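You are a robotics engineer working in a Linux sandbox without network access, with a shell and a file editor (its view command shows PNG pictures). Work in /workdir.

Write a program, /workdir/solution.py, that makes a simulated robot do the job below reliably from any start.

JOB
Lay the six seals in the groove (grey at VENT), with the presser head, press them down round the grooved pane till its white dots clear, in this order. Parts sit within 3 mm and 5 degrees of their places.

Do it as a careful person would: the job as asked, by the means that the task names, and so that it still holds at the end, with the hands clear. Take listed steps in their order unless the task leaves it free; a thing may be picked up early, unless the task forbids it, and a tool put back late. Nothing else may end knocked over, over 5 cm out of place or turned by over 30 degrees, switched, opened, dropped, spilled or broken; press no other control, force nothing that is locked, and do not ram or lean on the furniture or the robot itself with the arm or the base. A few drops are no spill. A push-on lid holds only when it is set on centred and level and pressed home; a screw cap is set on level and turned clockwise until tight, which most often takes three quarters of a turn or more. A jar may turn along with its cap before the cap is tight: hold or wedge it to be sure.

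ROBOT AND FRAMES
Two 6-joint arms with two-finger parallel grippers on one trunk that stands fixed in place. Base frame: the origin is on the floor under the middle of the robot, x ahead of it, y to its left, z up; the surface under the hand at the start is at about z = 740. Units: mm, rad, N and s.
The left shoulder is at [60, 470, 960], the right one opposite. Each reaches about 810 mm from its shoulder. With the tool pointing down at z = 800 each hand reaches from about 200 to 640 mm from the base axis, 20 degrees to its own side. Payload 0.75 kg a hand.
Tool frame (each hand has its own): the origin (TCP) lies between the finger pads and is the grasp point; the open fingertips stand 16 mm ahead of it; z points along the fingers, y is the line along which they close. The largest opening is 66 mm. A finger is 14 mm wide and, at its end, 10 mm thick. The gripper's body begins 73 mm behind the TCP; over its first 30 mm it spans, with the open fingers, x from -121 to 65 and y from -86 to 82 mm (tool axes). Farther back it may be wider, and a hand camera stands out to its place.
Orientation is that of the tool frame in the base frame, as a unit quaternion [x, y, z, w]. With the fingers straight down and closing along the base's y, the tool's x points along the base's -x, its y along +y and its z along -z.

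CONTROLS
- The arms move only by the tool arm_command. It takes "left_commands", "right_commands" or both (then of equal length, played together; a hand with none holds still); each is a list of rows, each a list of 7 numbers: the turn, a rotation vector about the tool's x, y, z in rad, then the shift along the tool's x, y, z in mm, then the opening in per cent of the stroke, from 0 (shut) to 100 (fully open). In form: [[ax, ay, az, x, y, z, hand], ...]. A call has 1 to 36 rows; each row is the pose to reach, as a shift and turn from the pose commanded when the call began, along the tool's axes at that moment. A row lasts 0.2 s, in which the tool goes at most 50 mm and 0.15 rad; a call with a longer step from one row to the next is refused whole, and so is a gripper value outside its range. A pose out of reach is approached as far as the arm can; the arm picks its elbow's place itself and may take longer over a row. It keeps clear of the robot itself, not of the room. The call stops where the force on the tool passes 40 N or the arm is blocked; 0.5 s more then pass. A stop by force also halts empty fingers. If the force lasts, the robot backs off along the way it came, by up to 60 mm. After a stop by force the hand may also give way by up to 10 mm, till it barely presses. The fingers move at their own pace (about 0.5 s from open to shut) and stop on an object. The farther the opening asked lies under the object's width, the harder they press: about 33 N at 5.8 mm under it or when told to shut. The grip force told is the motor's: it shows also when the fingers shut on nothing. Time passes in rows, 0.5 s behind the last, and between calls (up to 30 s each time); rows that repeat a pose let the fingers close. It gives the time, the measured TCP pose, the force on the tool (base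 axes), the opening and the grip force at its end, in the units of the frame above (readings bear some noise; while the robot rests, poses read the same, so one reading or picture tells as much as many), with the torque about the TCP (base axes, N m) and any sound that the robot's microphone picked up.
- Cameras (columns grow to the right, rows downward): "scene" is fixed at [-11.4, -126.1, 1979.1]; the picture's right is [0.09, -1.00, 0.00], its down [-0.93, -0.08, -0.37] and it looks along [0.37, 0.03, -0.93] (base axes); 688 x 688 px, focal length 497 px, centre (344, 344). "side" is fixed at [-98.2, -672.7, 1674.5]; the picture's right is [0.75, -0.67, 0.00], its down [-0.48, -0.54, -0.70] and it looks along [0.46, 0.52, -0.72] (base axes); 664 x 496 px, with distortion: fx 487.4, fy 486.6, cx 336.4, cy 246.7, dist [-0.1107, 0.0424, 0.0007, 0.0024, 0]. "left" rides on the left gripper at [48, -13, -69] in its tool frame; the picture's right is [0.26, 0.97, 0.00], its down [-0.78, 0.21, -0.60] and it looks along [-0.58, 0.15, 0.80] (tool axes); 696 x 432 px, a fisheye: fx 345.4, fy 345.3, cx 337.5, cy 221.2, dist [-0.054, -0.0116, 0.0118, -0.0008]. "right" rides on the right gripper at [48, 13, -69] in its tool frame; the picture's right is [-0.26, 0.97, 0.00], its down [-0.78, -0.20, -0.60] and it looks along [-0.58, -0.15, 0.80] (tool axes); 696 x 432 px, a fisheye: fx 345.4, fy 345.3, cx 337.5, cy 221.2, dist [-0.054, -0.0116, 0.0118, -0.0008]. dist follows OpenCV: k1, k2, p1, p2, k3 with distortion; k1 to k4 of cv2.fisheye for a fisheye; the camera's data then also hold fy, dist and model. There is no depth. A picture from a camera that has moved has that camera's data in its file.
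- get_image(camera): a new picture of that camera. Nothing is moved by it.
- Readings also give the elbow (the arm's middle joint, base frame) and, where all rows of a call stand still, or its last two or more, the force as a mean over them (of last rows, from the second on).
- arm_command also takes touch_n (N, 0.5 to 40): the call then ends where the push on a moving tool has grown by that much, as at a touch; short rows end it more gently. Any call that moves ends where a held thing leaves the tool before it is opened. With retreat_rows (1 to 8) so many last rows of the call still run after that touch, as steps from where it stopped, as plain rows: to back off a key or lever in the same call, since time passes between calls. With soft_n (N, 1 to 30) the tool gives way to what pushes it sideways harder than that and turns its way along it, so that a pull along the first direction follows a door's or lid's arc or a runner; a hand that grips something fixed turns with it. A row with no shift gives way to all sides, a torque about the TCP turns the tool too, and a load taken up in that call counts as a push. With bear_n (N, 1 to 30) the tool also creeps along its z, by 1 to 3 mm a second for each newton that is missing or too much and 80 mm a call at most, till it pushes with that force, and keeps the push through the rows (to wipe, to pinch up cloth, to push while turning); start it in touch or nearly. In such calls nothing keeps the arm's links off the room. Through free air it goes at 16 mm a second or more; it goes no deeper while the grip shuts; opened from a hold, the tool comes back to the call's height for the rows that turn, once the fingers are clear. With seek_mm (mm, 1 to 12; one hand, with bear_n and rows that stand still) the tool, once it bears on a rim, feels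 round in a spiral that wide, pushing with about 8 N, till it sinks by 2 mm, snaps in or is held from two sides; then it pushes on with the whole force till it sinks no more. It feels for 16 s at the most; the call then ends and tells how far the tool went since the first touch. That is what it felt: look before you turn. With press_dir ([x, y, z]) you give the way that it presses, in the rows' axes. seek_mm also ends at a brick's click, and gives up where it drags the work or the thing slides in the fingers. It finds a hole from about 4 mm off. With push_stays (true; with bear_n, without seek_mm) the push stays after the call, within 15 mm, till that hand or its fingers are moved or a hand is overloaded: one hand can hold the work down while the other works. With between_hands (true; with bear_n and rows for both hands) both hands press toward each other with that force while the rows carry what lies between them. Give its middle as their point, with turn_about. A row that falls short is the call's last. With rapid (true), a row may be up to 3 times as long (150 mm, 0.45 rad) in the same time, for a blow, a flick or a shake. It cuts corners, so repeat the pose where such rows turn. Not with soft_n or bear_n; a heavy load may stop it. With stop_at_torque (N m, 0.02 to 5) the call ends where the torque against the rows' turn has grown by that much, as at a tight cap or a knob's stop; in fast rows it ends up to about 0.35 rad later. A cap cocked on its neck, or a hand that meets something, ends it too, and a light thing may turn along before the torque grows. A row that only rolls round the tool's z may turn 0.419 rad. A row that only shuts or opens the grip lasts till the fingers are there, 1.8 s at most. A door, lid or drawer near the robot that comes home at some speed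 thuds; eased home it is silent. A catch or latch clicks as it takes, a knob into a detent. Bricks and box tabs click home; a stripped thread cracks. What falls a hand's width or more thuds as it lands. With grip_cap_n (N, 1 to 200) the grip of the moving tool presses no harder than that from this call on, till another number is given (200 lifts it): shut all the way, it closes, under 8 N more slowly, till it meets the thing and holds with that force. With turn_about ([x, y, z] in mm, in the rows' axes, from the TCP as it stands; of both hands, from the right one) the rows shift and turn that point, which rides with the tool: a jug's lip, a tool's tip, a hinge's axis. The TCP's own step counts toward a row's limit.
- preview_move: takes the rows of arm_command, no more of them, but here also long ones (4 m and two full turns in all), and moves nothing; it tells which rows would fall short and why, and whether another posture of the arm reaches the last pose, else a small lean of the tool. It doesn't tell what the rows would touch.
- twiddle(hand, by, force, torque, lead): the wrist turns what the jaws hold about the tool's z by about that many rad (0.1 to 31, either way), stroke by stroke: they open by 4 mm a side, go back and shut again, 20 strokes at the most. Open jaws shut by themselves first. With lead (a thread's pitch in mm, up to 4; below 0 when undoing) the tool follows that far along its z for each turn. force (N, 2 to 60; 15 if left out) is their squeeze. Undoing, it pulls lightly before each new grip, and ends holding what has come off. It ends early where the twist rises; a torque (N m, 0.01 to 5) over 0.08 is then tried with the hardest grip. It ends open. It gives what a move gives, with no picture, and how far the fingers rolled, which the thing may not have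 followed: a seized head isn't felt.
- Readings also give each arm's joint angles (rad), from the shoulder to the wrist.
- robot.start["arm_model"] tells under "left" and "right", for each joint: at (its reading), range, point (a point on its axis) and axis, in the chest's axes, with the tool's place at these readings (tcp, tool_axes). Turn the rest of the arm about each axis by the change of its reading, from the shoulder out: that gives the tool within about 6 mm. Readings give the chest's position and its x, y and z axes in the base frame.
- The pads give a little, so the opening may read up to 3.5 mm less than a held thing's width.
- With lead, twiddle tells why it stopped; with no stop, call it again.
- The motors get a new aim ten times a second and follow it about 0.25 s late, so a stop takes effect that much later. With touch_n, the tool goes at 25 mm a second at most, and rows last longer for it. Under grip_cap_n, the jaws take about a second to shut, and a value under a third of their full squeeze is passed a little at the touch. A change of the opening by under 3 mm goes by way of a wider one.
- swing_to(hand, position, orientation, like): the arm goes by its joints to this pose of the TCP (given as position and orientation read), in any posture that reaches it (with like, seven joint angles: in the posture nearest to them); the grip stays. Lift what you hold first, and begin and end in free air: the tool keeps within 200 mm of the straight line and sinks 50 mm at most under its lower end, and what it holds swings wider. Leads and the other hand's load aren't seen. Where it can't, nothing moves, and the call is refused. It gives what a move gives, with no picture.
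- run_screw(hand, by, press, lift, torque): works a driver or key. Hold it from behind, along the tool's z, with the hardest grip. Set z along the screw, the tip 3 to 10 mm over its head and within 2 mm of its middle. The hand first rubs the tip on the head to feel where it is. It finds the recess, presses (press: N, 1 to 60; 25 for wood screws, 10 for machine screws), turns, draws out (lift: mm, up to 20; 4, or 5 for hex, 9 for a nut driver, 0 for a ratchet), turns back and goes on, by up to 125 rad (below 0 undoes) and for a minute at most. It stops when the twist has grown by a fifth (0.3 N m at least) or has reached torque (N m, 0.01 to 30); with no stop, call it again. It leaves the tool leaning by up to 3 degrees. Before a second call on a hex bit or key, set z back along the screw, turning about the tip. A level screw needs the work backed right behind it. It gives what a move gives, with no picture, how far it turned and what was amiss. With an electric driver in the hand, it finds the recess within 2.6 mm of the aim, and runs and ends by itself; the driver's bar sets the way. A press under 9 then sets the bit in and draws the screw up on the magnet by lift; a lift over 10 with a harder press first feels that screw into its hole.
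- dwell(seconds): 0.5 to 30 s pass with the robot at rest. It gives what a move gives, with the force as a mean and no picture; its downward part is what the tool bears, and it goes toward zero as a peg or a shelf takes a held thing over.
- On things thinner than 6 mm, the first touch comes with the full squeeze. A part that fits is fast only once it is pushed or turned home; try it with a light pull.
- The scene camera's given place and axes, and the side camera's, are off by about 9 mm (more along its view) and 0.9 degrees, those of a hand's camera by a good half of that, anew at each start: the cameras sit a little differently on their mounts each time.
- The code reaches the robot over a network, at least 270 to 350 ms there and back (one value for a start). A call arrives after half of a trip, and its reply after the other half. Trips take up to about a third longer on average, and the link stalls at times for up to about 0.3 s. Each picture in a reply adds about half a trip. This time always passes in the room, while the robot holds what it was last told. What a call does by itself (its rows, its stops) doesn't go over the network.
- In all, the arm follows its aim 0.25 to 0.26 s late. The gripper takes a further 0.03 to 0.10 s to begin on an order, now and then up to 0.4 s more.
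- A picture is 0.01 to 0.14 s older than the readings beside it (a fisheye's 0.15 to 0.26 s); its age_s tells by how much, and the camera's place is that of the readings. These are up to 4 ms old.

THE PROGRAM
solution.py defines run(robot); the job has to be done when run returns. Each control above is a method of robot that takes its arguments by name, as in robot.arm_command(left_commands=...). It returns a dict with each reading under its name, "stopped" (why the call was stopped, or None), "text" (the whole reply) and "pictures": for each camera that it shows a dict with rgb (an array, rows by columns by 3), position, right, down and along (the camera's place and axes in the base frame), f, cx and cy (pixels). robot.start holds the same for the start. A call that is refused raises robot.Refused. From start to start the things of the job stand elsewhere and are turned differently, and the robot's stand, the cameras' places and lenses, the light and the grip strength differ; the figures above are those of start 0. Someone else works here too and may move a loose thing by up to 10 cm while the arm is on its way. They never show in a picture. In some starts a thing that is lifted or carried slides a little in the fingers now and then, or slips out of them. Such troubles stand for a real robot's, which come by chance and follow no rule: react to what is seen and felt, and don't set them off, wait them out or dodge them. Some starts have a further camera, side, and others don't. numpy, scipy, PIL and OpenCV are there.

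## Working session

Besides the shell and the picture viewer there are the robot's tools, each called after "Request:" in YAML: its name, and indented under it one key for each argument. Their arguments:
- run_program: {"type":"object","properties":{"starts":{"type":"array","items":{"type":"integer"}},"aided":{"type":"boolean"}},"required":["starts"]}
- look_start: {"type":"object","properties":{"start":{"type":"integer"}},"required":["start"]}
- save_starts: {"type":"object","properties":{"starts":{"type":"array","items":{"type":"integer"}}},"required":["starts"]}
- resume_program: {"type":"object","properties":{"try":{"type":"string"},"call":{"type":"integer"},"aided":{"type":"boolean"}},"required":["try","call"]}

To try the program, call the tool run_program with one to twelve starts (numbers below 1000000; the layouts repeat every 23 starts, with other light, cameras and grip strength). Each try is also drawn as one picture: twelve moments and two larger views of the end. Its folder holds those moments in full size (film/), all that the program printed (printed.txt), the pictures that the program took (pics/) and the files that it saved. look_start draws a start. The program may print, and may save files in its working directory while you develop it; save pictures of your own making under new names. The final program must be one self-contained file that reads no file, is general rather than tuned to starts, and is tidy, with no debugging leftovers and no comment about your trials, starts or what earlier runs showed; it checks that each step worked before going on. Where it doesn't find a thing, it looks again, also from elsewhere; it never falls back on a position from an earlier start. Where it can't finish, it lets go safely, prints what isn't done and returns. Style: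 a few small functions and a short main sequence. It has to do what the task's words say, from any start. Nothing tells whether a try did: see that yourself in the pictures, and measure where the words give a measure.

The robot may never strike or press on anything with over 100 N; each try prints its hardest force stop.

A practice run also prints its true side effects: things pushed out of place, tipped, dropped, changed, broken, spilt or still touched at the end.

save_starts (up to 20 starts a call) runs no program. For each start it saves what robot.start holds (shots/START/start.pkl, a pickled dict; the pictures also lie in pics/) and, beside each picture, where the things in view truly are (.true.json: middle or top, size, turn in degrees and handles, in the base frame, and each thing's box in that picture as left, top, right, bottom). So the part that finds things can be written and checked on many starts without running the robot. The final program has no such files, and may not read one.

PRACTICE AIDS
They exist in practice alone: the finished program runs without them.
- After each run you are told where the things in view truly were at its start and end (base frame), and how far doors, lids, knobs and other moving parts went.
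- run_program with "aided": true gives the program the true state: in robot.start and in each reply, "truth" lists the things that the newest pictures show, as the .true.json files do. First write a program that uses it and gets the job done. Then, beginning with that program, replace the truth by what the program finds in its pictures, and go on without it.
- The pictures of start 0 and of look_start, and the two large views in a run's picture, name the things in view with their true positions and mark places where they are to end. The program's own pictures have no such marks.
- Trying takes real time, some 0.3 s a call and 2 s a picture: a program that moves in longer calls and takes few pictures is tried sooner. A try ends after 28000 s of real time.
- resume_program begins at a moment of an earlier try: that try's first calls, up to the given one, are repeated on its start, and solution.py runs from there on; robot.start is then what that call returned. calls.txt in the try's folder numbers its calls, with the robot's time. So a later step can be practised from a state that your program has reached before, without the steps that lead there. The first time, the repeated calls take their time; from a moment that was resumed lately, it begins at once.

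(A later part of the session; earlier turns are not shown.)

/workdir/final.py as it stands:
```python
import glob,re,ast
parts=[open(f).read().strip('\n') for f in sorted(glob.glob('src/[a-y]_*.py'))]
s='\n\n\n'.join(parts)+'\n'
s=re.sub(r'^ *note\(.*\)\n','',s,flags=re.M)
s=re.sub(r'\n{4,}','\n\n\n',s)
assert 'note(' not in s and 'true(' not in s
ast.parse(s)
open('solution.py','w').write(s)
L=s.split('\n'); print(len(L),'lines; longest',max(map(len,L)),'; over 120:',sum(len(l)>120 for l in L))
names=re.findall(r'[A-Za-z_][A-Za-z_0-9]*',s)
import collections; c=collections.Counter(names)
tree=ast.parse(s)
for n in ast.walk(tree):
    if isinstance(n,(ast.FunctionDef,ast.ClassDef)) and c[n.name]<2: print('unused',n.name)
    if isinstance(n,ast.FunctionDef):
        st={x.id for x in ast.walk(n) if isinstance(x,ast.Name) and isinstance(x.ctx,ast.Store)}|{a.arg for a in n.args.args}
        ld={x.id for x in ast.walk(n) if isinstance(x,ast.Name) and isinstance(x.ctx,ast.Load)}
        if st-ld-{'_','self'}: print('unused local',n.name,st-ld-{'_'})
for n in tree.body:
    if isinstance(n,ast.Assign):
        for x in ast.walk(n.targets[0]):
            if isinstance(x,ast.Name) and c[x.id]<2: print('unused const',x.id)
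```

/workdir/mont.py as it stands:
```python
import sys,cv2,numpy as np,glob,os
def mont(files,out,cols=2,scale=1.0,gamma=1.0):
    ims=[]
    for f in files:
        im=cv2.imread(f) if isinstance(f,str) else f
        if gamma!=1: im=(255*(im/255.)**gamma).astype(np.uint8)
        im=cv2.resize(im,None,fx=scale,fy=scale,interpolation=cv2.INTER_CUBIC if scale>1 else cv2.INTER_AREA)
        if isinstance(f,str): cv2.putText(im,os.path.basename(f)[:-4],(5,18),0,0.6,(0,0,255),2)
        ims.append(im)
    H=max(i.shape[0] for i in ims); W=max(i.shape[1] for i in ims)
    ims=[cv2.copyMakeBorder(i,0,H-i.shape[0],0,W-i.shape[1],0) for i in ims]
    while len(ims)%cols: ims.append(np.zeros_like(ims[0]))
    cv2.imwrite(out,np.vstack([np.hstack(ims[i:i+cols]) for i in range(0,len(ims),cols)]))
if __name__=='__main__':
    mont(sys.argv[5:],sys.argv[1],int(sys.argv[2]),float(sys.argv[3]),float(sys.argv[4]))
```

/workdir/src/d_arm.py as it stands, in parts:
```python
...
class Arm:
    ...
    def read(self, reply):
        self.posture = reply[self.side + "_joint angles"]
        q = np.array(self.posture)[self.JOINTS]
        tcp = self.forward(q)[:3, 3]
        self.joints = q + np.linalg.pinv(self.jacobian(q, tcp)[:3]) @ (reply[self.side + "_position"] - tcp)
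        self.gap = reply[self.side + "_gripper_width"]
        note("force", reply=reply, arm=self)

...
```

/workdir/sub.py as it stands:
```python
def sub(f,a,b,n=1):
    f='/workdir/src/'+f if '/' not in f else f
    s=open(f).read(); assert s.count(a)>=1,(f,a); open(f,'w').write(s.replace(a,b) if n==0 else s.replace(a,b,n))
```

```bash
cd /workdir && awk -F' ' '{c=substr($1,2)+0; if (c>=326 && c<=382) print}' runs/048_start54/out.txt | cut -c1-230; cat lib.py | head -70
```

```text
#326 t671     drive l [ 71. 760. 992.] bow 0 err [-0.5  0.1  2.1] [ 0.2  0.1 -0. ] way [-2605 -1009   885     1   125 -2641] dq [-1 -3 -4 -2  4 -1] lag [ -2 -25  -3   1   4  -1] F [ 2 11  1] w 24.10
#327 t671  survey [('vent', [375.0, 633.0, 740.0]), ('straight', [312.0, -3.0, 740.0]), ('presser', [609.0, -141.0, 740.0])] {}
#327 t671  === SLOT 4
#329 t682     drive l [309. -40. 857.] bow 0 err [-1.2  0.5 -1.2] [0.2 0.  0.3] way [ 2639  1073 -1169     6    97  2645] dq [ 2 -1  5 -1 -1  6] lag [  1  -4 -22   3   8  -1] F [-10  20  -1] w 66.10
#330 t682  spot [('straight', array([315.,  -0., 740.]))]
#330 t682 [v105] measure straight 1.00 84 [0.54 1.12 0.52 0.   0.   0.03] [315.54   1.12 740.52] TRUE [308.0, -2.0, 748.0] yaw 90.0 tilt 0 z [740.0, 755.0]
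#330 t682  PLAN straight left 0.13 [-8.  0. 18.] lean 0.00 36.00 [545. 265. 766.]
#331 t684     drive l [316.  -9. 792.] bow 0 err [ 0.7 -1.8  1.8] [-0.2 -0.2 -0.2] way [ -38  -33  296    0 -264  -13] dq [ 1  0 -7 -2  2 -2] lag [ -4 -50   0   2  -2  -3] F [ 10 -18  -4] w 66.10
#332 t684 [v106] measure straight 1.00 84 [-0.46 -0.44 -0.01 -0.   -0.    0.  ] [315.09   0.68 740.51] TRUE [308.0, -2.0, 748.0] yaw 90.0 tilt 0 z [740.0, 755.0]
#333 t686     drive l [315.  -8. 784.] bow 0.00 err [ 0.2 -0.2 -0. ] [0.  0.1 0. ] way [  0   9  11   2 -17   4] dq [-1  2 -4  2  3 -1] lag [ 0 -6  0  1 -3  4] F [ 2 -4  4] w 35.80
#334 t689     drive l [315.  -7. 759.] bow 0.00 err [ 0.3 -0.   0. ] [0.  0.1 0. ] way [  1  44   8  -2 -53   1] dq [-1  1 -3  2  2 -1] lag [ 3 -6  1 -4 -4  4] F [ 2 -3  3] w 35.80
#335 t690     drive l [316.  -7. 758.] bow 0.00 err [ 0.2  0.1 -0.2] [ 0.  -0.1  0.1] way [0 0 0 0 0 0] dq [ 0  0  1 -2 -2  2] lag [  0 -28  -8   1   3  -2] F [  5 -10  -1] w 35.80
#336 t691  gripped 11.20 [ 0.21 -0.06 -0.23]
#337 t694     drive l [315.  -7. 826.] bow 0.00 err [-0.1  0.5  0.4] [-0.1 -0.   0.1] way [   0 -110  -29    0  139    0] dq [ 0 -4  6  0 -4  1] lag [  0 -48 -18  -1   8  -1] F [ 0  2 -6] w 11.20
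#338 t694 [v107] held 1.00 54 [ 0.02 -0.06 -0.53  0.05  0.36  0.04]
#340 t702     drive l [519. 272. 827.] bow 0 err [ 1.7 -1.1  1.2] [ 0.1 -0.4 -0.2] way [ -663  -136   258    -3  -122 -3802] dq [ 2  1 -6 -4  0  1] lag [ -5 -47   3   1  -1  -5] F [13 -7 -4] w 11.10
#341 t702 [v108] held 0.82 45 [ 0.45 -1.02  1.03 -0.16 -1.34  1.16]
#341 t702 [v109] pane 0.91 61 [ 0.59 -0.17 -0.07 -0.   -0.   -0.  ]
#342 t704     drive l [517. 273. 808.] bow 0.00 err [-1.6  0.3 -1.1] [ 0.1  0.3 -0. ] way [  6  41  -7 -18 -16  36] dq [ 0  1  3  2  3 -1] lag [  1  -3 -14  -3  -4   3] F [-13   6   2] w 11.10
#343 t704 [v110] held 0.89 49 [ 0.6  -0.79  1.72 -0.19  2.39  0.38]
#343 t704 [v111] pane 0.92 58 [-0.04 -0.01  0.38 -0.    0.   -0.  ]
#343 t704  TIPS 3.29
#344 t706     drive l [545. 274. 807.] bow 0.00 err [-1.5  0.7 -2.4] [0.2 0.5 0.3] way [ -46   66 -134   68   40  -92] dq [ 0  5 -1  0  6  5] lag [ -3  -9 -12   2  -1  -9] F [-15   5   1] w 11.10
#345 t708     drive l [546. 273. 803.] bow 0.00 err [-0.5  0.2 -1.4] [ 0.1  0.2 -0.2] way [  0   4   1   0 -14  -5] dq [ 0  3 -1  0  1 -4] lag [-1 -9  0  0 -6 -2] F [-3  1  3] w 11.10
#346 t709     drive l [548. 273. 797.] bow 0.00 err [1.4 0.2 3.2] [ 0.  -0.3 -0.1] way [  0  16   5   0 -23   3] dq [-1 -4 -4 -2  4 -1] lag [ 0 -3  3  2 -9  4] F [2 0 7] w 11.10
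#347 t710     drive l [548. 273. 797.] bow 0.00 err [1.6 0.2 3. ] [-0.  -0.2 -0.1] way [ 1  3  6  0 -7  2] dq [-1 -3 -6 -1  5 -2] lag [  3  -3   6   2 -12   5] F [ 8 -1 12] w 11.10
#348 t711     drive l [548. 273. 797.] bow 0.00 err [1.8 0.1 3. ] [-0.1 -0.3 -0. ] way [ 1  3  6  1 -5  3] dq [-1 -3 -6 -1  3 -1] lag [  4  -1   9   2 -12   5] F [ 4 -1 13] w 11.10
#349 t712     drive l [548. 273. 796.] bow 0.00 err [1.9 0.1 2.9] [-0.1 -0.4  0. ] way [ 1  3  6  1 -4  1] dq [-1 -4 -2 -1 -1 -1] lag [ 4  1  8  2 -9  5] F [ 9 -1 14] w 11.10
#350 t713     drive l [548. 273. 797.] bow 0.00 err [ 2.2 -0.2  2.9] [-0.2 -0.7 -0. ] way [1 4 3 1 0 1] dq [-1 -6  2 -1 -8 -1] lag [4 5 5 3 2 6] F [-2  2 13] w 11.10
#351 t715     drive l [549. 273. 796.] bow 0.00 err [ 2.5 -0.4 11.9] [-0.3 -1.1 -0.1] way [  1  22   1   1 -10   1] dq [  0 -25   4  -2   1  -1] lag [ 4 27  2  5 -6  3] F [-6  5 21] w 11.10
#351 t715  OFF 1.10 [[0.4, 2.8, 10.9], [0.4, 2.7, 10.9], [0.4, 2.6, 11.0]] [-6.  5. 21.]
#352 t720  OFF 2.20 [[0.7, -0.3, 7.8], [0.7, 0.7, 7.9], [0.6, 1.7, 7.9]] [ 5. -2. 13.]
#353 t723     drive l [545. 273. 815.] bow 0.00 err [-2.2  0.5 -4.3] [0.2 0.7 0.1] way [  0 -42 -15  -1  57   3] dq [0 7 2 1 3 1] lag [  1 -51  -7  -1  -1   4] F [-3  0 -7] w 11.10
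#354 t725     drive l [516. 272. 806.] bow 0.00 err [-2.  -1.1 -3.2] [0.2 0.7 0.1] way [  20  -79  172    0 -105   -4] dq [ 3  9 -5  1  9  4] lag [  0 -50  11   2 -13  -6] F [16 -6 -5] w 11.10
#355 t725 [v112] held 1.00 55 [ 0.4  -0.46  2.25 -0.16 -0.96 -0.93]
#355 t725 [v113] pane 0.84 52 [ 0.27 -0.   -0.71 -0.    0.    0.  ]
#355 t725  TIPS 3.92
#356 t728     drive l [543. 274. 804.] bow 0.00 err [-3.   1.4 -5.6] [-0.1  0.5  0.4] way [  -3   92 -186  -60  104    3] dq [ -2   3  14   6 -10   2] lag [  0  -7 -17  -7   6   1] F [-15   6   1] w 11.10
#357 t729     drive l [546. 274. 803.] bow 0.00 err [-0.4  1.  -1.3] [ 0.2 -0.   0. ] way [  0   5 -11  -1  -2  -6] dq [ 0  0  5 -4 -4  2] lag [  1  -5 -18   0   0  -7] F [-14   7   2] w 11.10
#358 t730     drive l [547. 271. 805.] bow 0.00 err [ 0.5 -1.4  0.3] [-0.1 -0.2 -0.1] way [ 2  0 -4  0  3  1] dq [ 2  0 -2  0 -2 -1] lag [  1 -28 -13   0   6  -1] F [-7  4 -2] w 11.10
#359 t731     drive l [547. 272. 805.] bow 0.00 err [ 0.3 -1.   0.4] [-0.1 -0.1 -0.1] way [-2  0  1  0  2  1] dq [ 1  0 -2  1 -1 -1] lag [ -4 -28  -2  -1   6  -1] F [11 -5 -1] w 11.10
#360 t732     drive l [546. 272. 805.] bow 0.00 err [-0.1 -0.8  0.4] [-0.  -0.  -0.1] way [-1  0  1  0  1  0] dq [ 1 -1  0  0  0  0] lag [ -4 -27  -3  -1   6  -1] F [10 -4 -1] w 11.10
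#361 t733     drive l [546. 272. 804.] bow 0.00 err [ 0.1 -0.2  0.3] [-0.  -0.  -0.1] way [-1  1  0  0  0  0] dq [ 0  0 -1  0  1 -1] lag [ -3 -28  -7  -1   1   0] F [-5  1 -3] w 11.10
#362 t734     drive l [546. 273. 793.] bow 0.00 err [-0.4  0.6  0.1] [ 0.1 -0.   0.1] way [  0  20   3   0 -20   1] dq [ 0 -2  3 -3 -1  4] lag [-1 -3 -6  2 -1 -1] F [-3  1  3] w 11.10
#363 t735     drive l [545. 273. 792.] bow 0.00 err [-1.1  0.4 -1.3] [ 0.1  0.3 -0.2] way [ 1  0 -1  0 -3 -1] dq [ 0  2  2  0  2 -3] lag [  1 -29 -11   1  -3  -3] F [ 0  0 -1] w 11.10
#364 t736     drive l [546. 272. 793.] bow 0.00 err [-0.6 -0.3  0.1] [-0.   0.3  0.1] way [ 0 -2 -2  0 -2  2] dq [ 0  2 -4  3  7  0] lag [ -1 -52 -11  -2  -9   3] F [-6  3 -6] w 11.10
#365 t738     drive l [549. 271. 792.] bow 0.00 err [ 2.9 -1.4  7.9] [-0.3 -0.8  0. ] way [ -1  15   4   0 -21  -2] dq [  1 -12  -6  -1   4   2] lag [-4  7  3  0 -9 -6] F [ 6 -2 14] w 11.10
#365 t738  OFF 1.10 [[1.5, 3.1, 6.7], [1.5, 3.1, 7.0], [1.5, 3.1, 7.3]] [ 6. -2. 14.]
#366 t743  OFF 2.20 [[1.6, 4.4, 6.6], [1.6, 4.3, 6.7], [1.6, 4.2, 6.8]] [ 9. -4. 14.]
#367 t745     drive l [551. 271. 819.] bow 0.00 err [0.5 0.2 1.2] [-0.1 -0.4 -0.2] way [  0 -41 -15   0  56  -1] dq [-1 -5  6 -1 -7 -4] lag [  0 -46 -20   0   8   0] F [-2  1 -7] w 11.10
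#368 t748     drive l [521. 271. 812.] bow 0.00 err [ 2.5 -1.4  2.9] [-0.4 -0.8 -0. ] way [ 21 -72 174   4 -81  25] dq [ 0 -6 -1  1 -9 -1] lag [  1 -43  -2   0   3   4] F [16 -6 -4] w 11.10
#369 t748 [v114] held 1.00 56 [ 0.03 -0.18  3.82 -0.03  0.23 -0.1 ]
#369 t748 [v115] pane 1.00 52 [-0.33  0.12  0.07  0.    0.   -0.  ]
#369 t748  TIPS 5.57
#370 t750     drive l [544. 274. 808.] bow 0.00 err [-1.2  0.9 -2.6] [0.3 0.4 0. ] way [ -29   79 -146   19   72  -24] dq [ 0  5  1 -3  3  3] lag [ -4  -8 -14   5   4  -7] F [-16   6   1] w 11.10
#371 t751     drive l [545. 274. 805.] bow 0.00 err [-1.   1.  -0.8] [0.2 0.4 0.1] way [  1   4   0   1 -11   0] dq [-1  2 -2 -1  8  0] lag [ 0 -7 -7  1 -9 -2] F [-10   4   2] w 11.10
#372 t752     drive l [546. 274. 806.] bow 0.00 err [ 0.7  0.7 -0.2] [ 0.1 -0.1  0. ] way [ 1 -3  2  1 -8  0] dq [-1  1 -1 -2 -1  0] lag [  0 -52  -1   2  -5  -2] F [14 -5 -5] w 11.10
#373 t754     drive l [546. 272. 807.] bow 0.00 err [ 0.7 -1.1  1.4] [-0.1 -0.3 -0. ] way [ 1 -2  3  1 -1  0] dq [ 2 -3  0 -1 -3  2] lag [  1 -49  -2   2  -2  -4] F [ 8 -3 -4] w 11.10
#374 t754     drive l [545. 272. 805.] bow 0.00 err [-0.3 -0.6 -0.4] [ 0. -0. -0.] way [-2  2  1  1  2 -2] dq [ 2  1  0 -1 -1  2] lag [-5 -6 -2  2  4 -8] F [1 0 3] w 11.10
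#375 t756     drive l [545. 274. 794.] bow 0.00 err [-0.5  0.9 -1.2] [0.2 0.3 0. ] way [ -2  19   2   1 -19  -2] dq [-1  4 -3  0  6  0] lag [-3 -9  1  2 -9 -6] F [-1 -1  3] w 11.10
#376 t757     drive l [546. 273. 796.] bow 0.00 err [0.8 0.3 1.3] [-0.2 -0.6 -0.1] way [ 1 -4  4  1 -7  0] dq [ -1  -7  10   0 -13  -2] lag [  2 -45 -10   2   6  -1] F [14 -5 -4] w 11.10
#377 t758     drive l [545. 273. 795.] bow 0.00 err [-0.5 -0.3  0.2] [ 0.   0.  -0.2] way [ 1  5 -5  1  8  2] dq [ 1 -1  1  0  1 -2] lag [  1  -2 -19   2   9   3] F [-10   5   2] w 11.10
#378 t759     drive l [545. 273. 788.] bow 0.00 err [-0.1 -0.3  2.4] [ 0.  -0.   0.1] way [ -1  18  -2   1 -14   1] dq [ 1 -4 -1 -1  5  4] lag [ -5   1 -17   3  -3  -2] F [-13   4   7] w 11.10
#378 t759  OFF 1.10 [[0.3, -0.3, 1.6], [0.3, -0.2, 1.4], [0.3, -0.0, 1.2]] [-13.   4.   7.]
#379 t764  OFF 2.20 [[0.1, 0.3, 0.6], [0.1, 0.4, 0.2], [0.1, 0.6, -0.2]] [ 2. -1. 14.]
#380 t766     drive l [546. 273. 788.] bow 0.00 err [-0.3 -0.1  1.1] [-0.   0.2  0.1] way [0 0 0 0 0 0] dq [ 0  0 -4  2  8  0] lag [ -1 -25  -9   0  -2  -1] F [-11   4  -2] w 11.10
#382 t770     drive l [547. 273. 839.] bow 0.00 err [0.7 0.2 0.8] [0.1 0.  0.2] way [  0 -77 -35   0 111   1] dq [ 0  2 -6 -1  5  3] lag [ -1 -50 -12   3   4  -5] F [-2  1 -5] w 23.90
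import pickle,glob,sys,os
for _f in sorted(glob.glob('/workdir/src/[a-y]_*.py')): exec(compile(open(_f).read(),_f,'exec'))
np.set_printoptions(precision=2, suppress=True, linewidth=200)
from mont import mont
def oldpics(run):
    out=[]
    for e in pickle.load(open(run+'/log.pkl','rb')):
        if e['kind']=='pic':
            v=View(e['reply']['pictures'][e['cam']]); v.e=e; v.raw=e['reply']['pictures'][e['cam']]['rgb']; out.append(v)
    return out
def draw(v,items,s=2,gamma=0.7,hid=True):
    im=(255*(np.clip(v.raw,0,255)/255.)**gamma).astype(np.uint8)[:,:,::-1].copy()
    if hid: im[v.hidden>0]=im[v.hidden>0]//2+np.array([60,0,60],np.uint8)
    im=cv2.resize(im,None,fx=s,fy=s,interpolation=cv2.INTER_CUBIC)
    for T,ol in items:
        P=ol(inv(T)@v.camera[:,3])[0]
        for p in v.project(P,T): cv2.circle(im,tuple(np.round(((p+.5)*s-.5)*16).astype(int).tolist()),20,(0,0,255),-1,cv2.LINE_AA,4)
    return im
def tool(r,side):
    T=np.eye(4);T[:3,:3]=Rotation.from_quat(r[side+'_orientation']).as_matrix();T[:3,3]=r[side+'_position'];return T
class Fake:
    def __init__(s,k): s.start=pickle.load(open('/workdir/shots/%d/start.pkl'%k,'rb'))
def truth(k): return json.load(open('/workdir/shots/%d/pics/000_scene.true.json'%k))['things']
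import json,time
def note(*a,**k): pass
def runviews(run):
    out={}
    for e in pickle.load(open(run+'/views.pkl','rb')):
        out[e['n']]=e
    return out
def loadview(run,e):
    calls=[int(l.split()[0]) for l in open(run+'/calls.txt') if 'get_image' in l]
    files=[x[:-5] for x in sorted(glob.glob(run+'/pics/*.json'),key=lambda x:int(os.path.basename(x).split('_')[0])) if not os.path.basename(x).startswith('000') and 'true' not in x]
    f=files[e['index']] if 'index' in e else files[calls.index(e['call'][0])]; p=json.load(open(f+'.json')); p['rgb']=cv2.imread(f+'.png')[:,:,::-1].copy()
    v=View(p); v.raw=p['rgb']; v.camera=e['camera']; v.hidden=np.unpackbits(e['hidden'])[:v.hidden.size].reshape(v.hidden.shape); v.e=e
    return v
def show(run,ns,cols=2,s=1.4,crop=None):
    E=runviews(run); ims=[]
    for n in ns:
        v=loadview(run,E[n]); im=draw(v,[(T,(lambda eye,P=P:[P])) for T,P in E[n]['items']],s)
        if crop: im=im[int(crop[0]*s):int(crop[1]*s),int(crop[2]*s):int(crop[3]*s)].copy()
        cv2.putText(im,'%d %s'%(n,E[n]['tag']),(5,20),0,0.7,(0,0,255),2); ims.append(im)
    mont(ims,'v/a.png',cols)
```

```bash
cd /workdir && python3 final.py && diff final_v1.py solution.py; grep -nE "note|truth|open\(|pickle|imwrite|debug|start [0-9]|trial" solution.py
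```

```text
1627 lines; longest 121 ; over 120: 1
unused run
453c453,454
<         q = np.array(reply[self.side + "_joint angles"])[self.JOINTS]
---
>         self.posture = reply[self.side + "_joint angles"]
>         q = np.array(self.posture)[self.JOINTS]
457d457
<         self.force = np.array(reply[self.side + "_wrist_force"])
470,475c470,472
<             if reply["stopped"]:
<                 self.aim = self.forward(self.joints)
<                 raise Trouble(reply["stopped"])
<             if "out of reach" in reply["text"]:
<                 self.stay(reply)
<                 raise Trouble(f"a move of the {self.side} arm fell short")
---
>             if reply["stopped"] or "out of reach" in reply["text"]:
>                 self.stay()
>                 raise Trouble(reply["stopped"] or f"a move of the {self.side} arm fell short")
479,483c476,481
<     def stay(self, reply):
<         """Makes the read pose the commanded one, which is unknown after a move has fallen short."""
<         self.aim = self.forward(self.joints)
<         here = {key: reply[f"{self.side}_{key}"] for key in ("position", "orientation")}
<         self.read(self.robot.swing_to(hand=self.side, like=reply[self.side + "_joint angles"], **here))
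---
>     def stay(self):
>         """Commands a known pose where the arm stands. Rows count from the commanded pose, which is never read."""
>         self.aim = self.forward(self.led(self.joints))
>         position, orientation = self.aim[:3, 3].tolist(), Rotation.from_matrix(self.aim[:3, :3]).as_quat().tolist()
>         with suppress(self.robot.Refused):
>             self.read(self.robot.swing_to(hand=self.side, position=position, orientation=orientation, like=self.posture))
787a786
>             arm.stay()
1305a1305,1312
> def short_of_glass(held, place):
>     """The place, raised as far as a low grip needs to keep the fingertips from bearing on the glass."""
>     tips = apply(inv(held), [[4.7 * sx, 7 * sy, FINGERTIP] for sx, sy in SIGNS])[:, 2].min()
>     if tips < 0.5:
>         raise Trouble("the fingers hold the seal too low to set it in the groove")
>     return raised(place, max(0, GROOVE_DEPTH - 1 - tips))
> 
> 
1334c1341
<             if insert(arm, held, pane @ slot):
---
>             if insert(arm, held, short_of_glass(held, pane @ slot)):
```

```bash
cd /workdir && python3 - <<'E'
from sub import sub
sub('d_arm.py','''        position, orientation = self.aim[:3, 3].tolist(), Rotation.from_matrix(self.aim[:3, :3]).as_quat().tolist()
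        with suppress(self.robot.Refused):
            self.read(self.robot.swing_to(hand=self.side, position=position, orientation=orientation, like=self.posture))
''','''        here = {"position": self.aim[:3, 3].tolist(),
                "orientation": Rotation.from_matrix(self.aim[:3, :3]).as_quat().tolist()}
        with suppress(self.robot.Refused):
            self.read(self.robot.swing_to(hand=self.side, like=self.posture, **here))
''')
E
python3 final.py && cp solution.py final_v2.py && grep -n "\.force" solution.py; md5sum solution.py
```

```text
1628 lines; longest 120 ; over 120: 0
unused run
2e9120836654f11a9747bbe578c0df2c  solution.py
```

Request:
run_program:
  starts: [112,113,114,115,116,117,118,119,120,121,122,123]

```text
start 112: the program ran to its end; ended at 739 s after 372 calls; force stops 0; side effects: none; picture: runs/049_start112/film.png
truly, at the start (base frame, mm): corner seal middle [408.0, 77.0, 748.0], turned 148.0 degrees; corner seal middle [527.0, 635.0, 748.0], turned 110.0 degrees; corner seal middle [353.0, 534.0, 748.0], turned 174.0 degrees; corner seal middle [336.0, 7.0, 748.0], turned 144.0 degrees; straight seal middle [321.0, -79.0, 748.0], turned -22.0 degrees; vent seal middle [271.0, 632.0, 748.0], turned 16.0 degrees; presser head middle [457.0, -56.0, 769.0], turned -58.0 degrees; grooved pane middle [343.0, 295.0, 766.0], turned -90.0 degrees; seal leaflet middle [691.0, 295.0, 873.0], turned -90.0 degrees
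truly, at the end (base frame, mm): corner seal middle [400.0, 181.0, 774.0], turned -136.0 degrees; corner seal middle [284.0, 183.0, 774.0], turned 135.0 degrees; corner seal middle [284.0, 408.0, 774.0], turned 45.0 degrees; corner seal middle [401.0, 408.0, 774.0], turned -46.0 degrees; straight seal middle [433.0, 295.0, 774.0], turned -90.0 degrees; vent seal middle [253.0, 296.0, 774.0], turned -90.0 degrees; presser head middle [459.0, -56.0, 769.0], turned -60.0 degrees; grooved pane middle [343.0, 295.0, 766.0], turned -90.0 degrees

start 113: the program ran to its end; ended at 721 s after 368 calls; force stops 0; side effects: none; picture: runs/049_start113/film.png
truly, at the start (base frame, mm): corner seal middle [451.0, 66.0, 748.0], turned -72.0 degrees; corner seal middle [538.0, 515.0, 748.0], turned -23.0 degrees; corner seal middle [330.0, 504.0, 748.0], turned 17.0 degrees; corner seal middle [275.0, 151.0, 748.0], turned 105.0 degrees; straight seal middle [337.0, -12.0, 748.0], turned 34.0 degrees; vent seal middle [345.0, 648.0, 748.0], turned -123.0 degrees; presser head middle [594.0, -32.0, 769.0], turned -162.0 degrees; grooved pane middle [413.0, 295.0, 766.0], turned -90.0 degrees; seal leaflet middle [762.0, 295.0, 873.0], turned -90.0 degrees
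truly, at the end (base frame, mm): corner seal middle [471.0, 408.0, 774.0], turned -45.0 degrees; corner seal middle [471.0, 182.0, 774.0], turned -135.0 degrees; corner seal middle [355.0, 408.0, 774.0], turned 45.0 degrees; corner seal middle [355.0, 183.0, 774.0], turned 135.0 degrees; straight seal middle [503.0, 295.0, 774.0], turned 90.0 degrees; vent seal middle [323.0, 296.0, 774.0], turned 90.0 degrees; presser head middle [596.0, -32.0, 769.0], turned -161.0 degrees; grooved pane middle [413.0, 295.0, 766.0], turned -90.0 degrees

start 114: the program ran to its end; ended at 861 s after 412 calls; force stops 0; side effects: none; picture: runs/049_start114/film.png
truly, at the start (base frame, mm): corner seal middle [523.0, -36.0, 748.0], turned 50.0 degrees; corner seal middle [544.0, 406.0, 748.0], turned -157.0 degrees; corner seal middle [351.0, 413.0, 748.0], turned 108.0 degrees; corner seal middle [386.0, -51.0, 748.0], turned 43.0 degrees; straight seal middle [382.0, -173.0, 748.0], turned -104.0 degrees; vent seal middle [425.0, 536.0, 748.0], turned -42.0 degrees; presser head middle [585.0, -132.0, 769.0], turned -81.0 degrees; grooved pane middle [449.0, 189.0, 766.0], turned -90.0 degrees
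truly, at the end (base frame, mm): corner seal middle [391.0, 76.0, 774.0], turned 135.0 degrees; corner seal middle [507.0, 303.0, 774.0], turned -45.0 degrees; corner seal middle [507.0, 76.0, 774.0], turned -134.0 degrees; corner seal middle [390.0, 302.0, 774.0], turned 46.0 degrees; straight seal middle [539.0, 188.0, 774.0], turned -90.0 degrees; vent seal middle [359.0, 189.0, 774.0], turned 90.0 degrees; presser head middle [585.0, -132.0, 769.0], turned -81.0 degrees; grooved pane middle [449.0, 189.0, 766.0], turned -90.0 degrees

start 115: the program ran to its end; ended at 864 s after 413 calls; force stops 0; side effects: none; picture: runs/049_start115/film.png
truly, at the start (base frame, mm): corner seal middle [556.0, 27.0, 748.0], turned 130.0 degrees; corner seal middle [505.0, 501.0, 748.0], turned 41.0 degrees; corner seal middle [365.0, 410.0, 748.0], turned 9.0 degrees; corner seal middle [391.0, 53.0, 748.0], turned 145.0 degrees; straight seal middle [358.0, -142.0, 748.0], turned 15.0 degrees; vent seal middle [450.0, 635.0, 748.0], turned -10.0 degrees; presser head middle [539.0, -106.0, 769.0], turned -65.0 degrees; grooved pane middle [449.0, 260.0, 766.0], turned -90.0 degrees
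truly, at the end (base frame, mm): corner seal middle [391.0, 374.0, 774.0], turned 45.0 degrees; corner seal middle [507.0, 373.0, 774.0], turned -45.0 degrees; corner seal middle [390.0, 147.0, 774.0], turned 135.0 degrees; corner seal middle [507.0, 147.0, 774.0], turned -135.0 degrees; straight seal middle [539.0, 259.0, 774.0], turned 90.0 degrees; vent seal middle [359.0, 259.0, 774.0], turned 90.0 degrees; presser head middle [538.0, -105.0, 769.0], turned -64.0 degrees; grooved pane middle [449.0, 260.0, 766.0], turned -90.0 degrees
Trouble in return_presser: stopped in row 10 (right hand): the held thing left the tool; the commanded pose is now the measured one

start 116: the program ran to its end; ended at 792 s after 390 calls; force stops 0; side effects: none; picture: runs/049_start116/film.png
truly, at the start (base frame, mm): corner seal middle [545.0, 45.0, 748.0], turned 163.0 degrees; corner seal middle [520.0, 470.0, 748.0], turned -126.0 degrees; corner seal middle [346.0, 445.0, 748.0], turned -155.0 degrees; corner seal middle [414.0, -38.0, 748.0], turned 159.0 degrees; straight seal middle [349.0, -124.0, 748.0], turned 178.0 degrees; vent seal middle [409.0, 608.0, 748.0], turned -33.0 degrees; presser head middle [616.0, -58.0, 769.0], turned -143.0 degrees; grooved pane middle [449.0, 260.0, 766.0], turned -90.0 degrees
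truly, at the end (base frame, mm): corner seal middle [391.0, 374.0, 774.0], turned 45.0 degrees; corner seal middle [506.0, 374.0, 774.0], turned -45.0 degrees; corner seal middle [391.0, 146.0, 774.0], turned 136.0 degrees; corner seal middle [507.0, 147.0, 774.0], turned -135.0 degrees; straight seal middle [538.0, 260.0, 774.0], turned -90.0 degrees; vent seal middle [359.0, 260.0, 774.0], turned 90.0 degrees; presser head middle [617.0, -59.0, 769.0], turned -141.0 degrees; grooved pane middle [449.0, 260.0, 766.0], turned -90.0 degrees

start 117: the program ran to its end; ended at 793 s after 378 calls; force stops 0; side effects: none; picture: runs/049_start117/film.png
truly, at the start (base frame, mm): corner seal middle [496.0, 29.0, 748.0], turned -114.0 degrees; corner seal middle [534.0, 474.0, 748.0], turned 145.0 degrees; corner seal middle [335.0, 448.0, 748.0], turned 92.0 degrees; corner seal middle [327.0, 121.0, 748.0], turned 98.0 degrees; straight seal middle [420.0, -39.0, 748.0], turned 125.0 degrees; vent seal middle [431.0, 641.0, 748.0], turned 131.0 degrees; presser head middle [593.0, -90.0, 769.0], turned -41.0 degrees; grooved pane middle [449.0, 260.0, 766.0], turned -90.0 degrees; seal leaflet middle [797.0, 260.0, 873.0], turned -90.0 degrees
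truly, at the end (base frame, mm): corner seal middle [391.0, 147.0, 774.0], turned 135.0 degrees; corner seal middle [391.0, 373.0, 774.0], turned 45.0 degrees; corner seal middle [507.0, 373.0, 774.0], turned -45.0 degrees; corner seal middle [507.0, 147.0, 774.0], turned -135.0 degrees; straight seal middle [539.0, 259.0, 774.0], turned 90.0 degrees; vent seal middle [359.0, 259.0, 774.0], turned -90.0 degrees; presser head middle [596.0, -89.0, 769.0], turned -44.0 degrees; grooved pane middle [449.0, 260.0, 766.0], turned -90.0 degrees
Trouble in seal_pane: the presser has slid in the fingers

start 118: the program ran to its end; ended at 1001 s after 479 calls; force stops 0; side effects: none; picture: runs/049_start118/film.png
truly, at the start (base frame, mm): corner seal middle [573.0, 12.0, 748.0], turned 154.0 degrees; corner seal middle [537.0, 403.0, 748.0], turned -30.0 degrees; corner seal middle [328.0, 356.0, 748.0], turned 20.0 degrees; corner seal middle [383.0, -59.0, 748.0], turned -158.0 degrees; straight seal middle [376.0, -176.0, 748.0], turned 9.0 degrees; vent seal middle [387.0, 489.0, 748.0], turned 119.0 degrees; presser head middle [663.0, -163.0, 769.0], turned 118.0 degrees; grooved pane middle [449.0, 189.0, 766.0], turned -90.0 degrees
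truly, at the end (base frame, mm): corner seal middle [390.0, 302.0, 774.0], turned 45.0 degrees; corner seal middle [507.0, 76.0, 774.0], turned -135.0 degrees; corner seal middle [507.0, 302.0, 774.0], turned -46.0 degrees; corner seal middle [391.0, 76.0, 774.0], turned 136.0 degrees; straight seal middle [538.0, 190.0, 774.0], turned 90.0 degrees; vent seal middle [359.0, 189.0, 774.0], turned -90.0 degrees; presser head middle [664.0, -163.0, 769.0], turned 113.0 degrees; grooved pane middle [449.0, 189.0, 766.0], turned -90.0 degrees
Trouble in seal_pane: the corner has slipped out
Trouble in seal_pane: stopped in row 1 (left hand): the held thing left the tool; the commanded pose is now the measured one
Trouble in seal_pane: the corner is not where it was
Trouble in seal_pane: the presser has slid in the fingers

start 119: the program ran to its end; ended at 849 s after 403 calls; force stops 0; side effects: none; picture: runs/049_start119/film.png
truly, at the start (base frame, mm): corner seal middle [526.0, 41.0, 748.0], turned -46.0 degrees; corner seal middle [531.0, 570.0, 748.0], turned -83.0 degrees; corner seal middle [325.0, 495.0, 748.0], turned 137.0 degrees; corner seal middle [320.0, 82.0, 748.0], turned 72.0 degrees; straight seal middle [399.0, -51.0, 748.0], turned -125.0 degrees; vent seal middle [288.0, 606.0, 748.0], turned 130.0 degrees; presser head middle [496.0, -88.0, 769.0], turned 27.0 degrees; grooved pane middle [413.0, 295.0, 766.0], turned -90.0 degrees; seal leaflet middle [750.0, 309.0, 873.0], turned -88.0 degrees
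truly, at the end (base frame, mm): corner seal middle [355.0, 183.0, 774.0], turned 135.0 degrees; corner seal middle [472.0, 409.0, 774.0], turned -45.0 degrees; corner seal middle [356.0, 409.0, 774.0], turned 44.0 degrees; corner seal middle [471.0, 182.0, 774.0], turned -135.0 degrees; straight seal middle [504.0, 295.0, 774.0], turned -90.0 degrees; vent seal middle [324.0, 295.0, 774.0], turned -90.0 degrees; presser head middle [499.0, -87.0, 769.0], turned 25.0 degrees; grooved pane middle [413.0, 295.0, 766.0], turned -90.0 degrees
Trouble in seal_pane: the presser has slid in the fingers

start 120: the program ran to its end; ended at 946 s after 457 calls; force stops 0; side effects: none; picture: runs/049_start120/film.png
truly, at the start (base frame, mm): corner seal middle [545.0, -71.0, 748.0], turned 162.0 degrees; corner seal middle [561.0, 424.0, 748.0], turned 104.0 degrees; corner seal middle [374.0, 392.0, 748.0], turned 98.0 degrees; corner seal middle [368.0, -69.0, 748.0], turned 103.0 degrees; straight seal middle [392.0, -237.0, 748.0], turned 136.0 degrees; vent seal middle [454.0, 542.0, 748.0], turned -82.0 degrees; presser head middle [635.0, -178.0, 769.0], turned -171.0 degrees; grooved pane middle [449.0, 189.0, 766.0], turned -90.0 degrees
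truly, at the end (base frame, mm): corner seal middle [391.0, 76.0, 774.0], turned 136.0 degrees; corner seal middle [506.0, 302.0, 774.0], turned -45.0 degrees; corner seal middle [391.0, 302.0, 774.0], turned 45.0 degrees; corner seal middle [507.0, 77.0, 774.0], turned -135.0 degrees; straight seal middle [539.0, 189.0, 774.0], turned 90.0 degrees; vent seal middle [358.0, 190.0, 774.0], turned 90.0 degrees; presser head middle [640.0, -175.0, 769.0], turned -168.0 degrees; grooved pane middle [449.0, 189.0, 766.0], turned -90.0 degrees
Trouble in seal_pane: the corner is not where it was
Trouble in seal_pane: the presser can't be made out in the fingers
Trouble in seal_pane: stopped in row 1 (left hand): the held thing left the tool; the commanded pose is now the measured one

start 121: the program ran to its end; ended at 883 s after 359 calls; force stops 0; side effects: none; picture: runs/049_start121/film.png
truly, at the start (base frame, mm): corner seal middle [532.0, -30.0, 748.0], turned 150.0 degrees; corner seal middle [606.0, 520.0, 748.0], turned 71.0 degrees; corner seal middle [457.0, 425.0, 748.0], turned 174.0 degrees; corner seal middle [372.0, 34.0, 748.0], turned -158.0 degrees; straight seal middle [430.0, -92.0, 748.0], turned -169.0 degrees; vent seal middle [418.0, 599.0, 748.0], turned -38.0 degrees; presser head middle [627.0, -113.0, 769.0], turned 141.0 degrees; grooved pane middle [449.0, 260.0, 766.0], turned -90.0 degrees; seal leaflet middle [797.0, 260.0, 873.0], turned -90.0 degrees
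truly, at the end (base frame, mm): corner seal middle [569.0, 17.0, 762.0], turned 101.0 degrees; corner seal middle [507.0, 147.0, 774.0], turned -135.0 degrees; corner seal middle [457.0, 425.0, 748.0], turned 174.0 degrees; corner seal middle [507.0, 373.0, 774.0], turned -45.0 degrees; straight seal middle [430.0, -92.0, 748.0], turned -169.0 degrees; vent seal middle [418.0, 599.0, 748.0], turned -38.0 degrees; presser head middle [627.0, -113.0, 769.0], turned 141.0 degrees; grooved pane middle [449.0, 260.0, 766.0], turned -90.0 degrees
Trouble in seal_pane: stopped in row 3 (left hand): the held thing left the tool; the commanded pose is now the measured one
Trouble in seal_pane: no way was found to take the corner
Trouble in seal_pane: the corner is not where it was
Trouble in seal_pane: the corner is not where it was
Trouble in seal_pane: no way was found to take the corner
Trouble in seal_pane: the corner is not where it was
Trouble in seal_pane: no way was found to take the corner
Trouble in seal_pane: the corner is not where it was
Trouble in seal_pane: no way was found to take the corner
Trouble in seal_pane: the corner is not where it was
Trouble in seal_pane: the corner is not where it was
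Trouble in seal_pane: the corner is not where it was
Not done: of six seals, 2 are laid and 0 are pressed down.

start 122: the program ran to its end; ended at 883 s after 432 calls; force stops 0; side effects: none; picture: runs/049_start122/film.png
truly, at the start (base frame, mm): corner seal middle [462.0, -63.0, 748.0], turned -174.0 degrees; corner seal middle [599.0, 453.0, 748.0], turned -169.0 degrees; corner seal middle [452.0, 380.0, 748.0], turned 179.0 degrees; corner seal middle [333.0, 28.0, 748.0], turned -115.0 degrees; straight seal middle [389.0, -135.0, 748.0], turned -42.0 degrees; vent seal middle [386.0, 491.0, 748.0], turned -171.0 degrees; presser head middle [641.0, -105.0, 769.0], turned -143.0 degrees; grooved pane middle [449.0, 189.0, 766.0], turned -90.0 degrees
truly, at the end (base frame, mm): corner seal middle [390.0, 302.0, 774.0], turned 45.0 degrees; corner seal middle [507.0, 302.0, 774.0], turned -45.0 degrees; corner seal middle [390.0, 77.0, 774.0], turned 134.0 degrees; corner seal middle [507.0, 76.0, 774.0], turned -135.0 degrees; straight seal middle [539.0, 189.0, 774.0], turned -90.0 degrees; vent seal middle [359.0, 189.0, 774.0], turned 90.0 degrees; presser head middle [641.0, -104.0, 769.0], turned -138.0 degrees; grooved pane middle [449.0, 189.0, 766.0], turned -90.0 degrees
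Trouble in seal_pane: the corner has slid in the fingers

start 123: the program ran to its end; ended at 840 s after 401 calls; force stops 0; side effects: none; picture: runs/049_start123/film.png
truly, at the start (base frame, mm): corner seal middle [539.0, -15.0, 748.0], turned -178.0 degrees; corner seal middle [614.0, 610.0, 748.0], turned 122.0 degrees; corner seal middle [366.0, 469.0, 748.0], turned 27.0 degrees; corner seal middle [374.0, 51.0, 748.0], turned 144.0 degrees; straight seal middle [425.0, -99.0, 748.0], turned 5.0 degrees; vent seal middle [374.0, 625.0, 748.0], turned -147.0 degrees; presser head middle [602.0, -143.0, 769.0], turned 165.0 degrees; grooved pane middle [449.0, 260.0, 766.0], turned -90.0 degrees
truly, at the end (base frame, mm): corner seal middle [390.0, 147.0, 774.0], turned 134.0 degrees; corner seal middle [506.0, 146.0, 774.0], turned -136.0 degrees; corner seal middle [507.0, 373.0, 774.0], turned -45.0 degrees; corner seal middle [391.0, 374.0, 774.0], turned 44.0 degrees; straight seal middle [539.0, 261.0, 774.0], turned 90.0 degrees; vent seal middle [359.0, 260.0, 774.0], turned 90.0 degrees; presser head middle [604.0, -141.0, 769.0], turned 164.0 degrees; grooved pane middle [449.0, 260.0, 766.0], turned -90.0 degrees
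```

View /workdir/runs/049_start121/film.png

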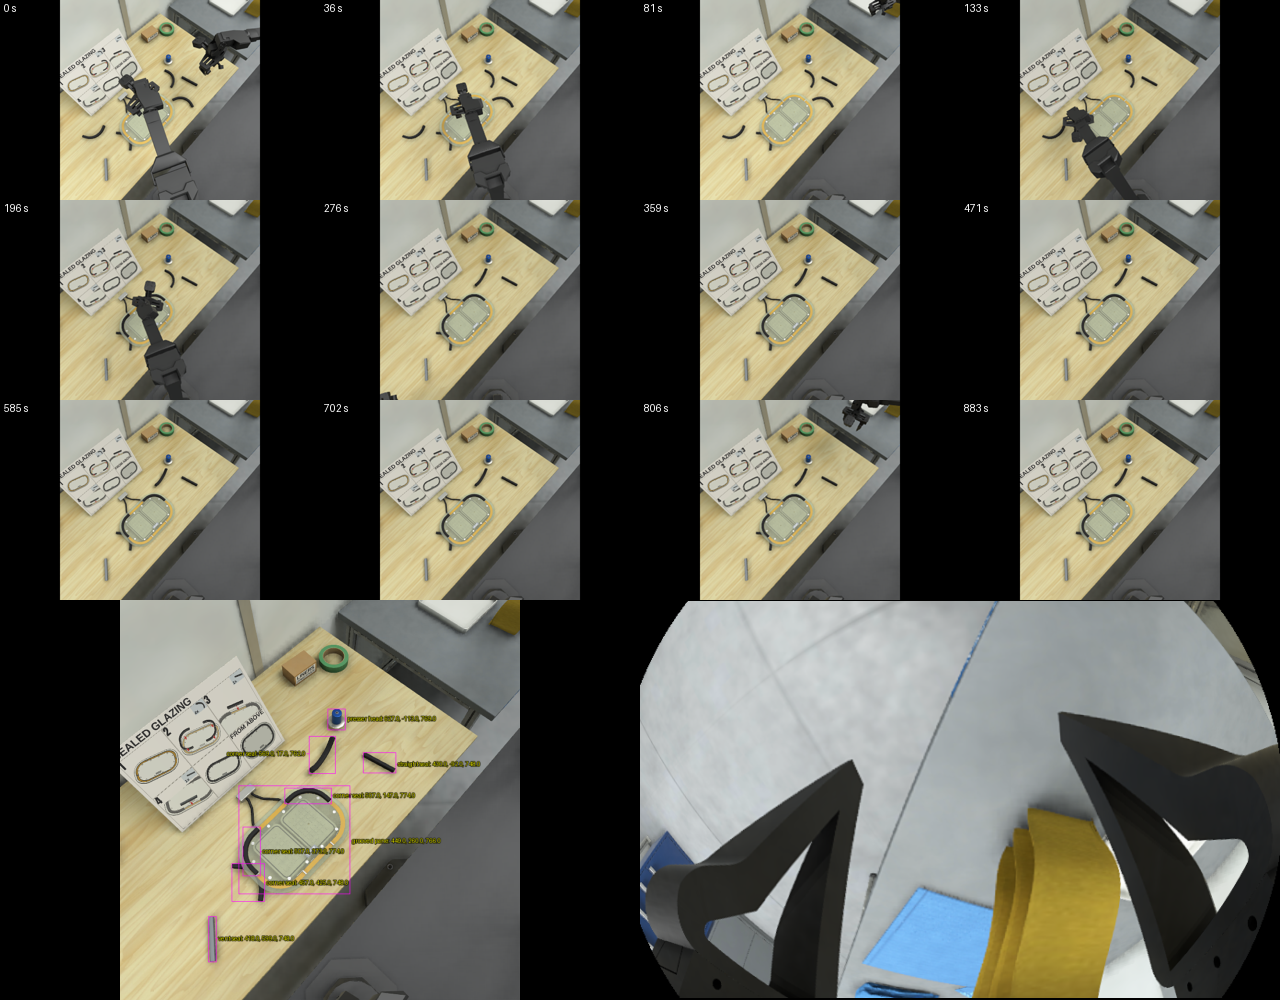

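```bash
cd /workdir; ls runs/049_start121 runs/049_start121/film; ls runs/049_start121/pics | grep png | tr '\n' ' '; head -5 runs/049_start121/calls.txt | cut -c1-200; grep -n -i "stop\|left the" runs/049_start121/calls.txt | cut -c1-200
```

```text
runs/049_start121:
calls.txt
film
film.png
pics
printed.txt
solution.py

runs/049_start121/film:
00_0s.png
01_36s.png
02_81s.png
03_133s.png
04_196s.png
05_276s.png
06_359s.png
07_471s.png
08_585s.png
09_702s.png
10_806s.png
11_883s.png
000_left.png 000_right.png 000_scene.png 000_side.png 009_scene.png 013_left.png 016_left.png 020_left.png 023_left.png 025_left.png 031_right.png 033_right.png 036_right.png 039_right.png 041_right.png 045_scene.png 046_scene.png 050_left.png 053_left.png 065_left.png 068_left.png 070_left.png 082_left.png 086_left.png 088_left.png 098_left.png 102_left.png 104_left.png 115_left.png 117_left.png 119_left.png 134_left.png 143_scene.png 144_side.png 147_left.png 150_left.png 152_left.png 154_left.png 156_left.png 162_right.png 164_right.png 168_scene.png 169_side.png 172_left.png 174_left.png 177_left.png 179_left.png 181_left.png 187_right.png 189_right.png 193_scene.png 194_side.png 197_left.png 199_left.png 201_left.png 204_left.png 206_left.png 212_right.png 214_right.png 217_scene.png 218_side.png 221_left.png 223_left.png 225_left.png 227_left.png 230_left.png 235_right.png 239_scene.png 240_side.png 243_left.png 245_left.png 247_left.png 249_left.png 252_left.png 257_right.png 259_right.png 263_scene.png 264_side.png 267_left.png 269_left.png 271_left.png 273_left.png 275_left.png 281_right.png 283_right.png 286_scene.png 287_side.png 290_left.png 292_left.png 294_left.png 296_left.png 298_left.png 304_right.png 306_right.png 309_scene.png 310_side.png 313_left.png 315_left.png 317_left.png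 319_left.png 321_left.png 323_left.png 328_right.png 330_right.png 332_scene.png 333_side.png 336_left.png 338_left.png 340_left.png 342_left.png 344_left.png 346_left.png 348_left.png 353_right.png 355_right.png 357_scene.png 358_side.png 361_left.png 363_left.png 365_left.png 367_left.png 369_left.png 375_right.png 377_right.png 380_scene.png 381_side.png 384_left.png 386_left.png 388_left.png 390_left.png 392_left.png 398_right.png 400_right.png 402_right.png 1 1.3 s swing_to
2 6.6 s arm_command
3 7.9 s arm_command
4 9.0 s swing_to
5 14.3 s arm_command
```

```bash
cd /workdir && python3 - <<'E'
import cv2,numpy as np
from mont import mont
R='runs/049_start121/pics/'
ims=[]
for n in ('046_scene','143_scene'):
    im=cv2.imread(R+n+'.png')[120:400,100:420]; ims.append(cv2.resize(im,None,fx=2.17,fy=1.543*1.0,interpolation=cv2.INTER_CUBIC) if 0 else cv2.resize(cv2.imread(R+n+'.png')[160:376,90:438],(696,432),interpolation=cv2.INTER_CUBIC))
for n in ('134_left','147_left','150_left','152_left','154_left','156_left','162_right','164_right'):
    im=cv2.imread(R+n+'.png'); cv2.putText(im,n,(5,20),0,0.7,(0,0,255),2); ims.append(im)
mont(ims,'v/a.png',2)
E
```

```text
(no output)
```

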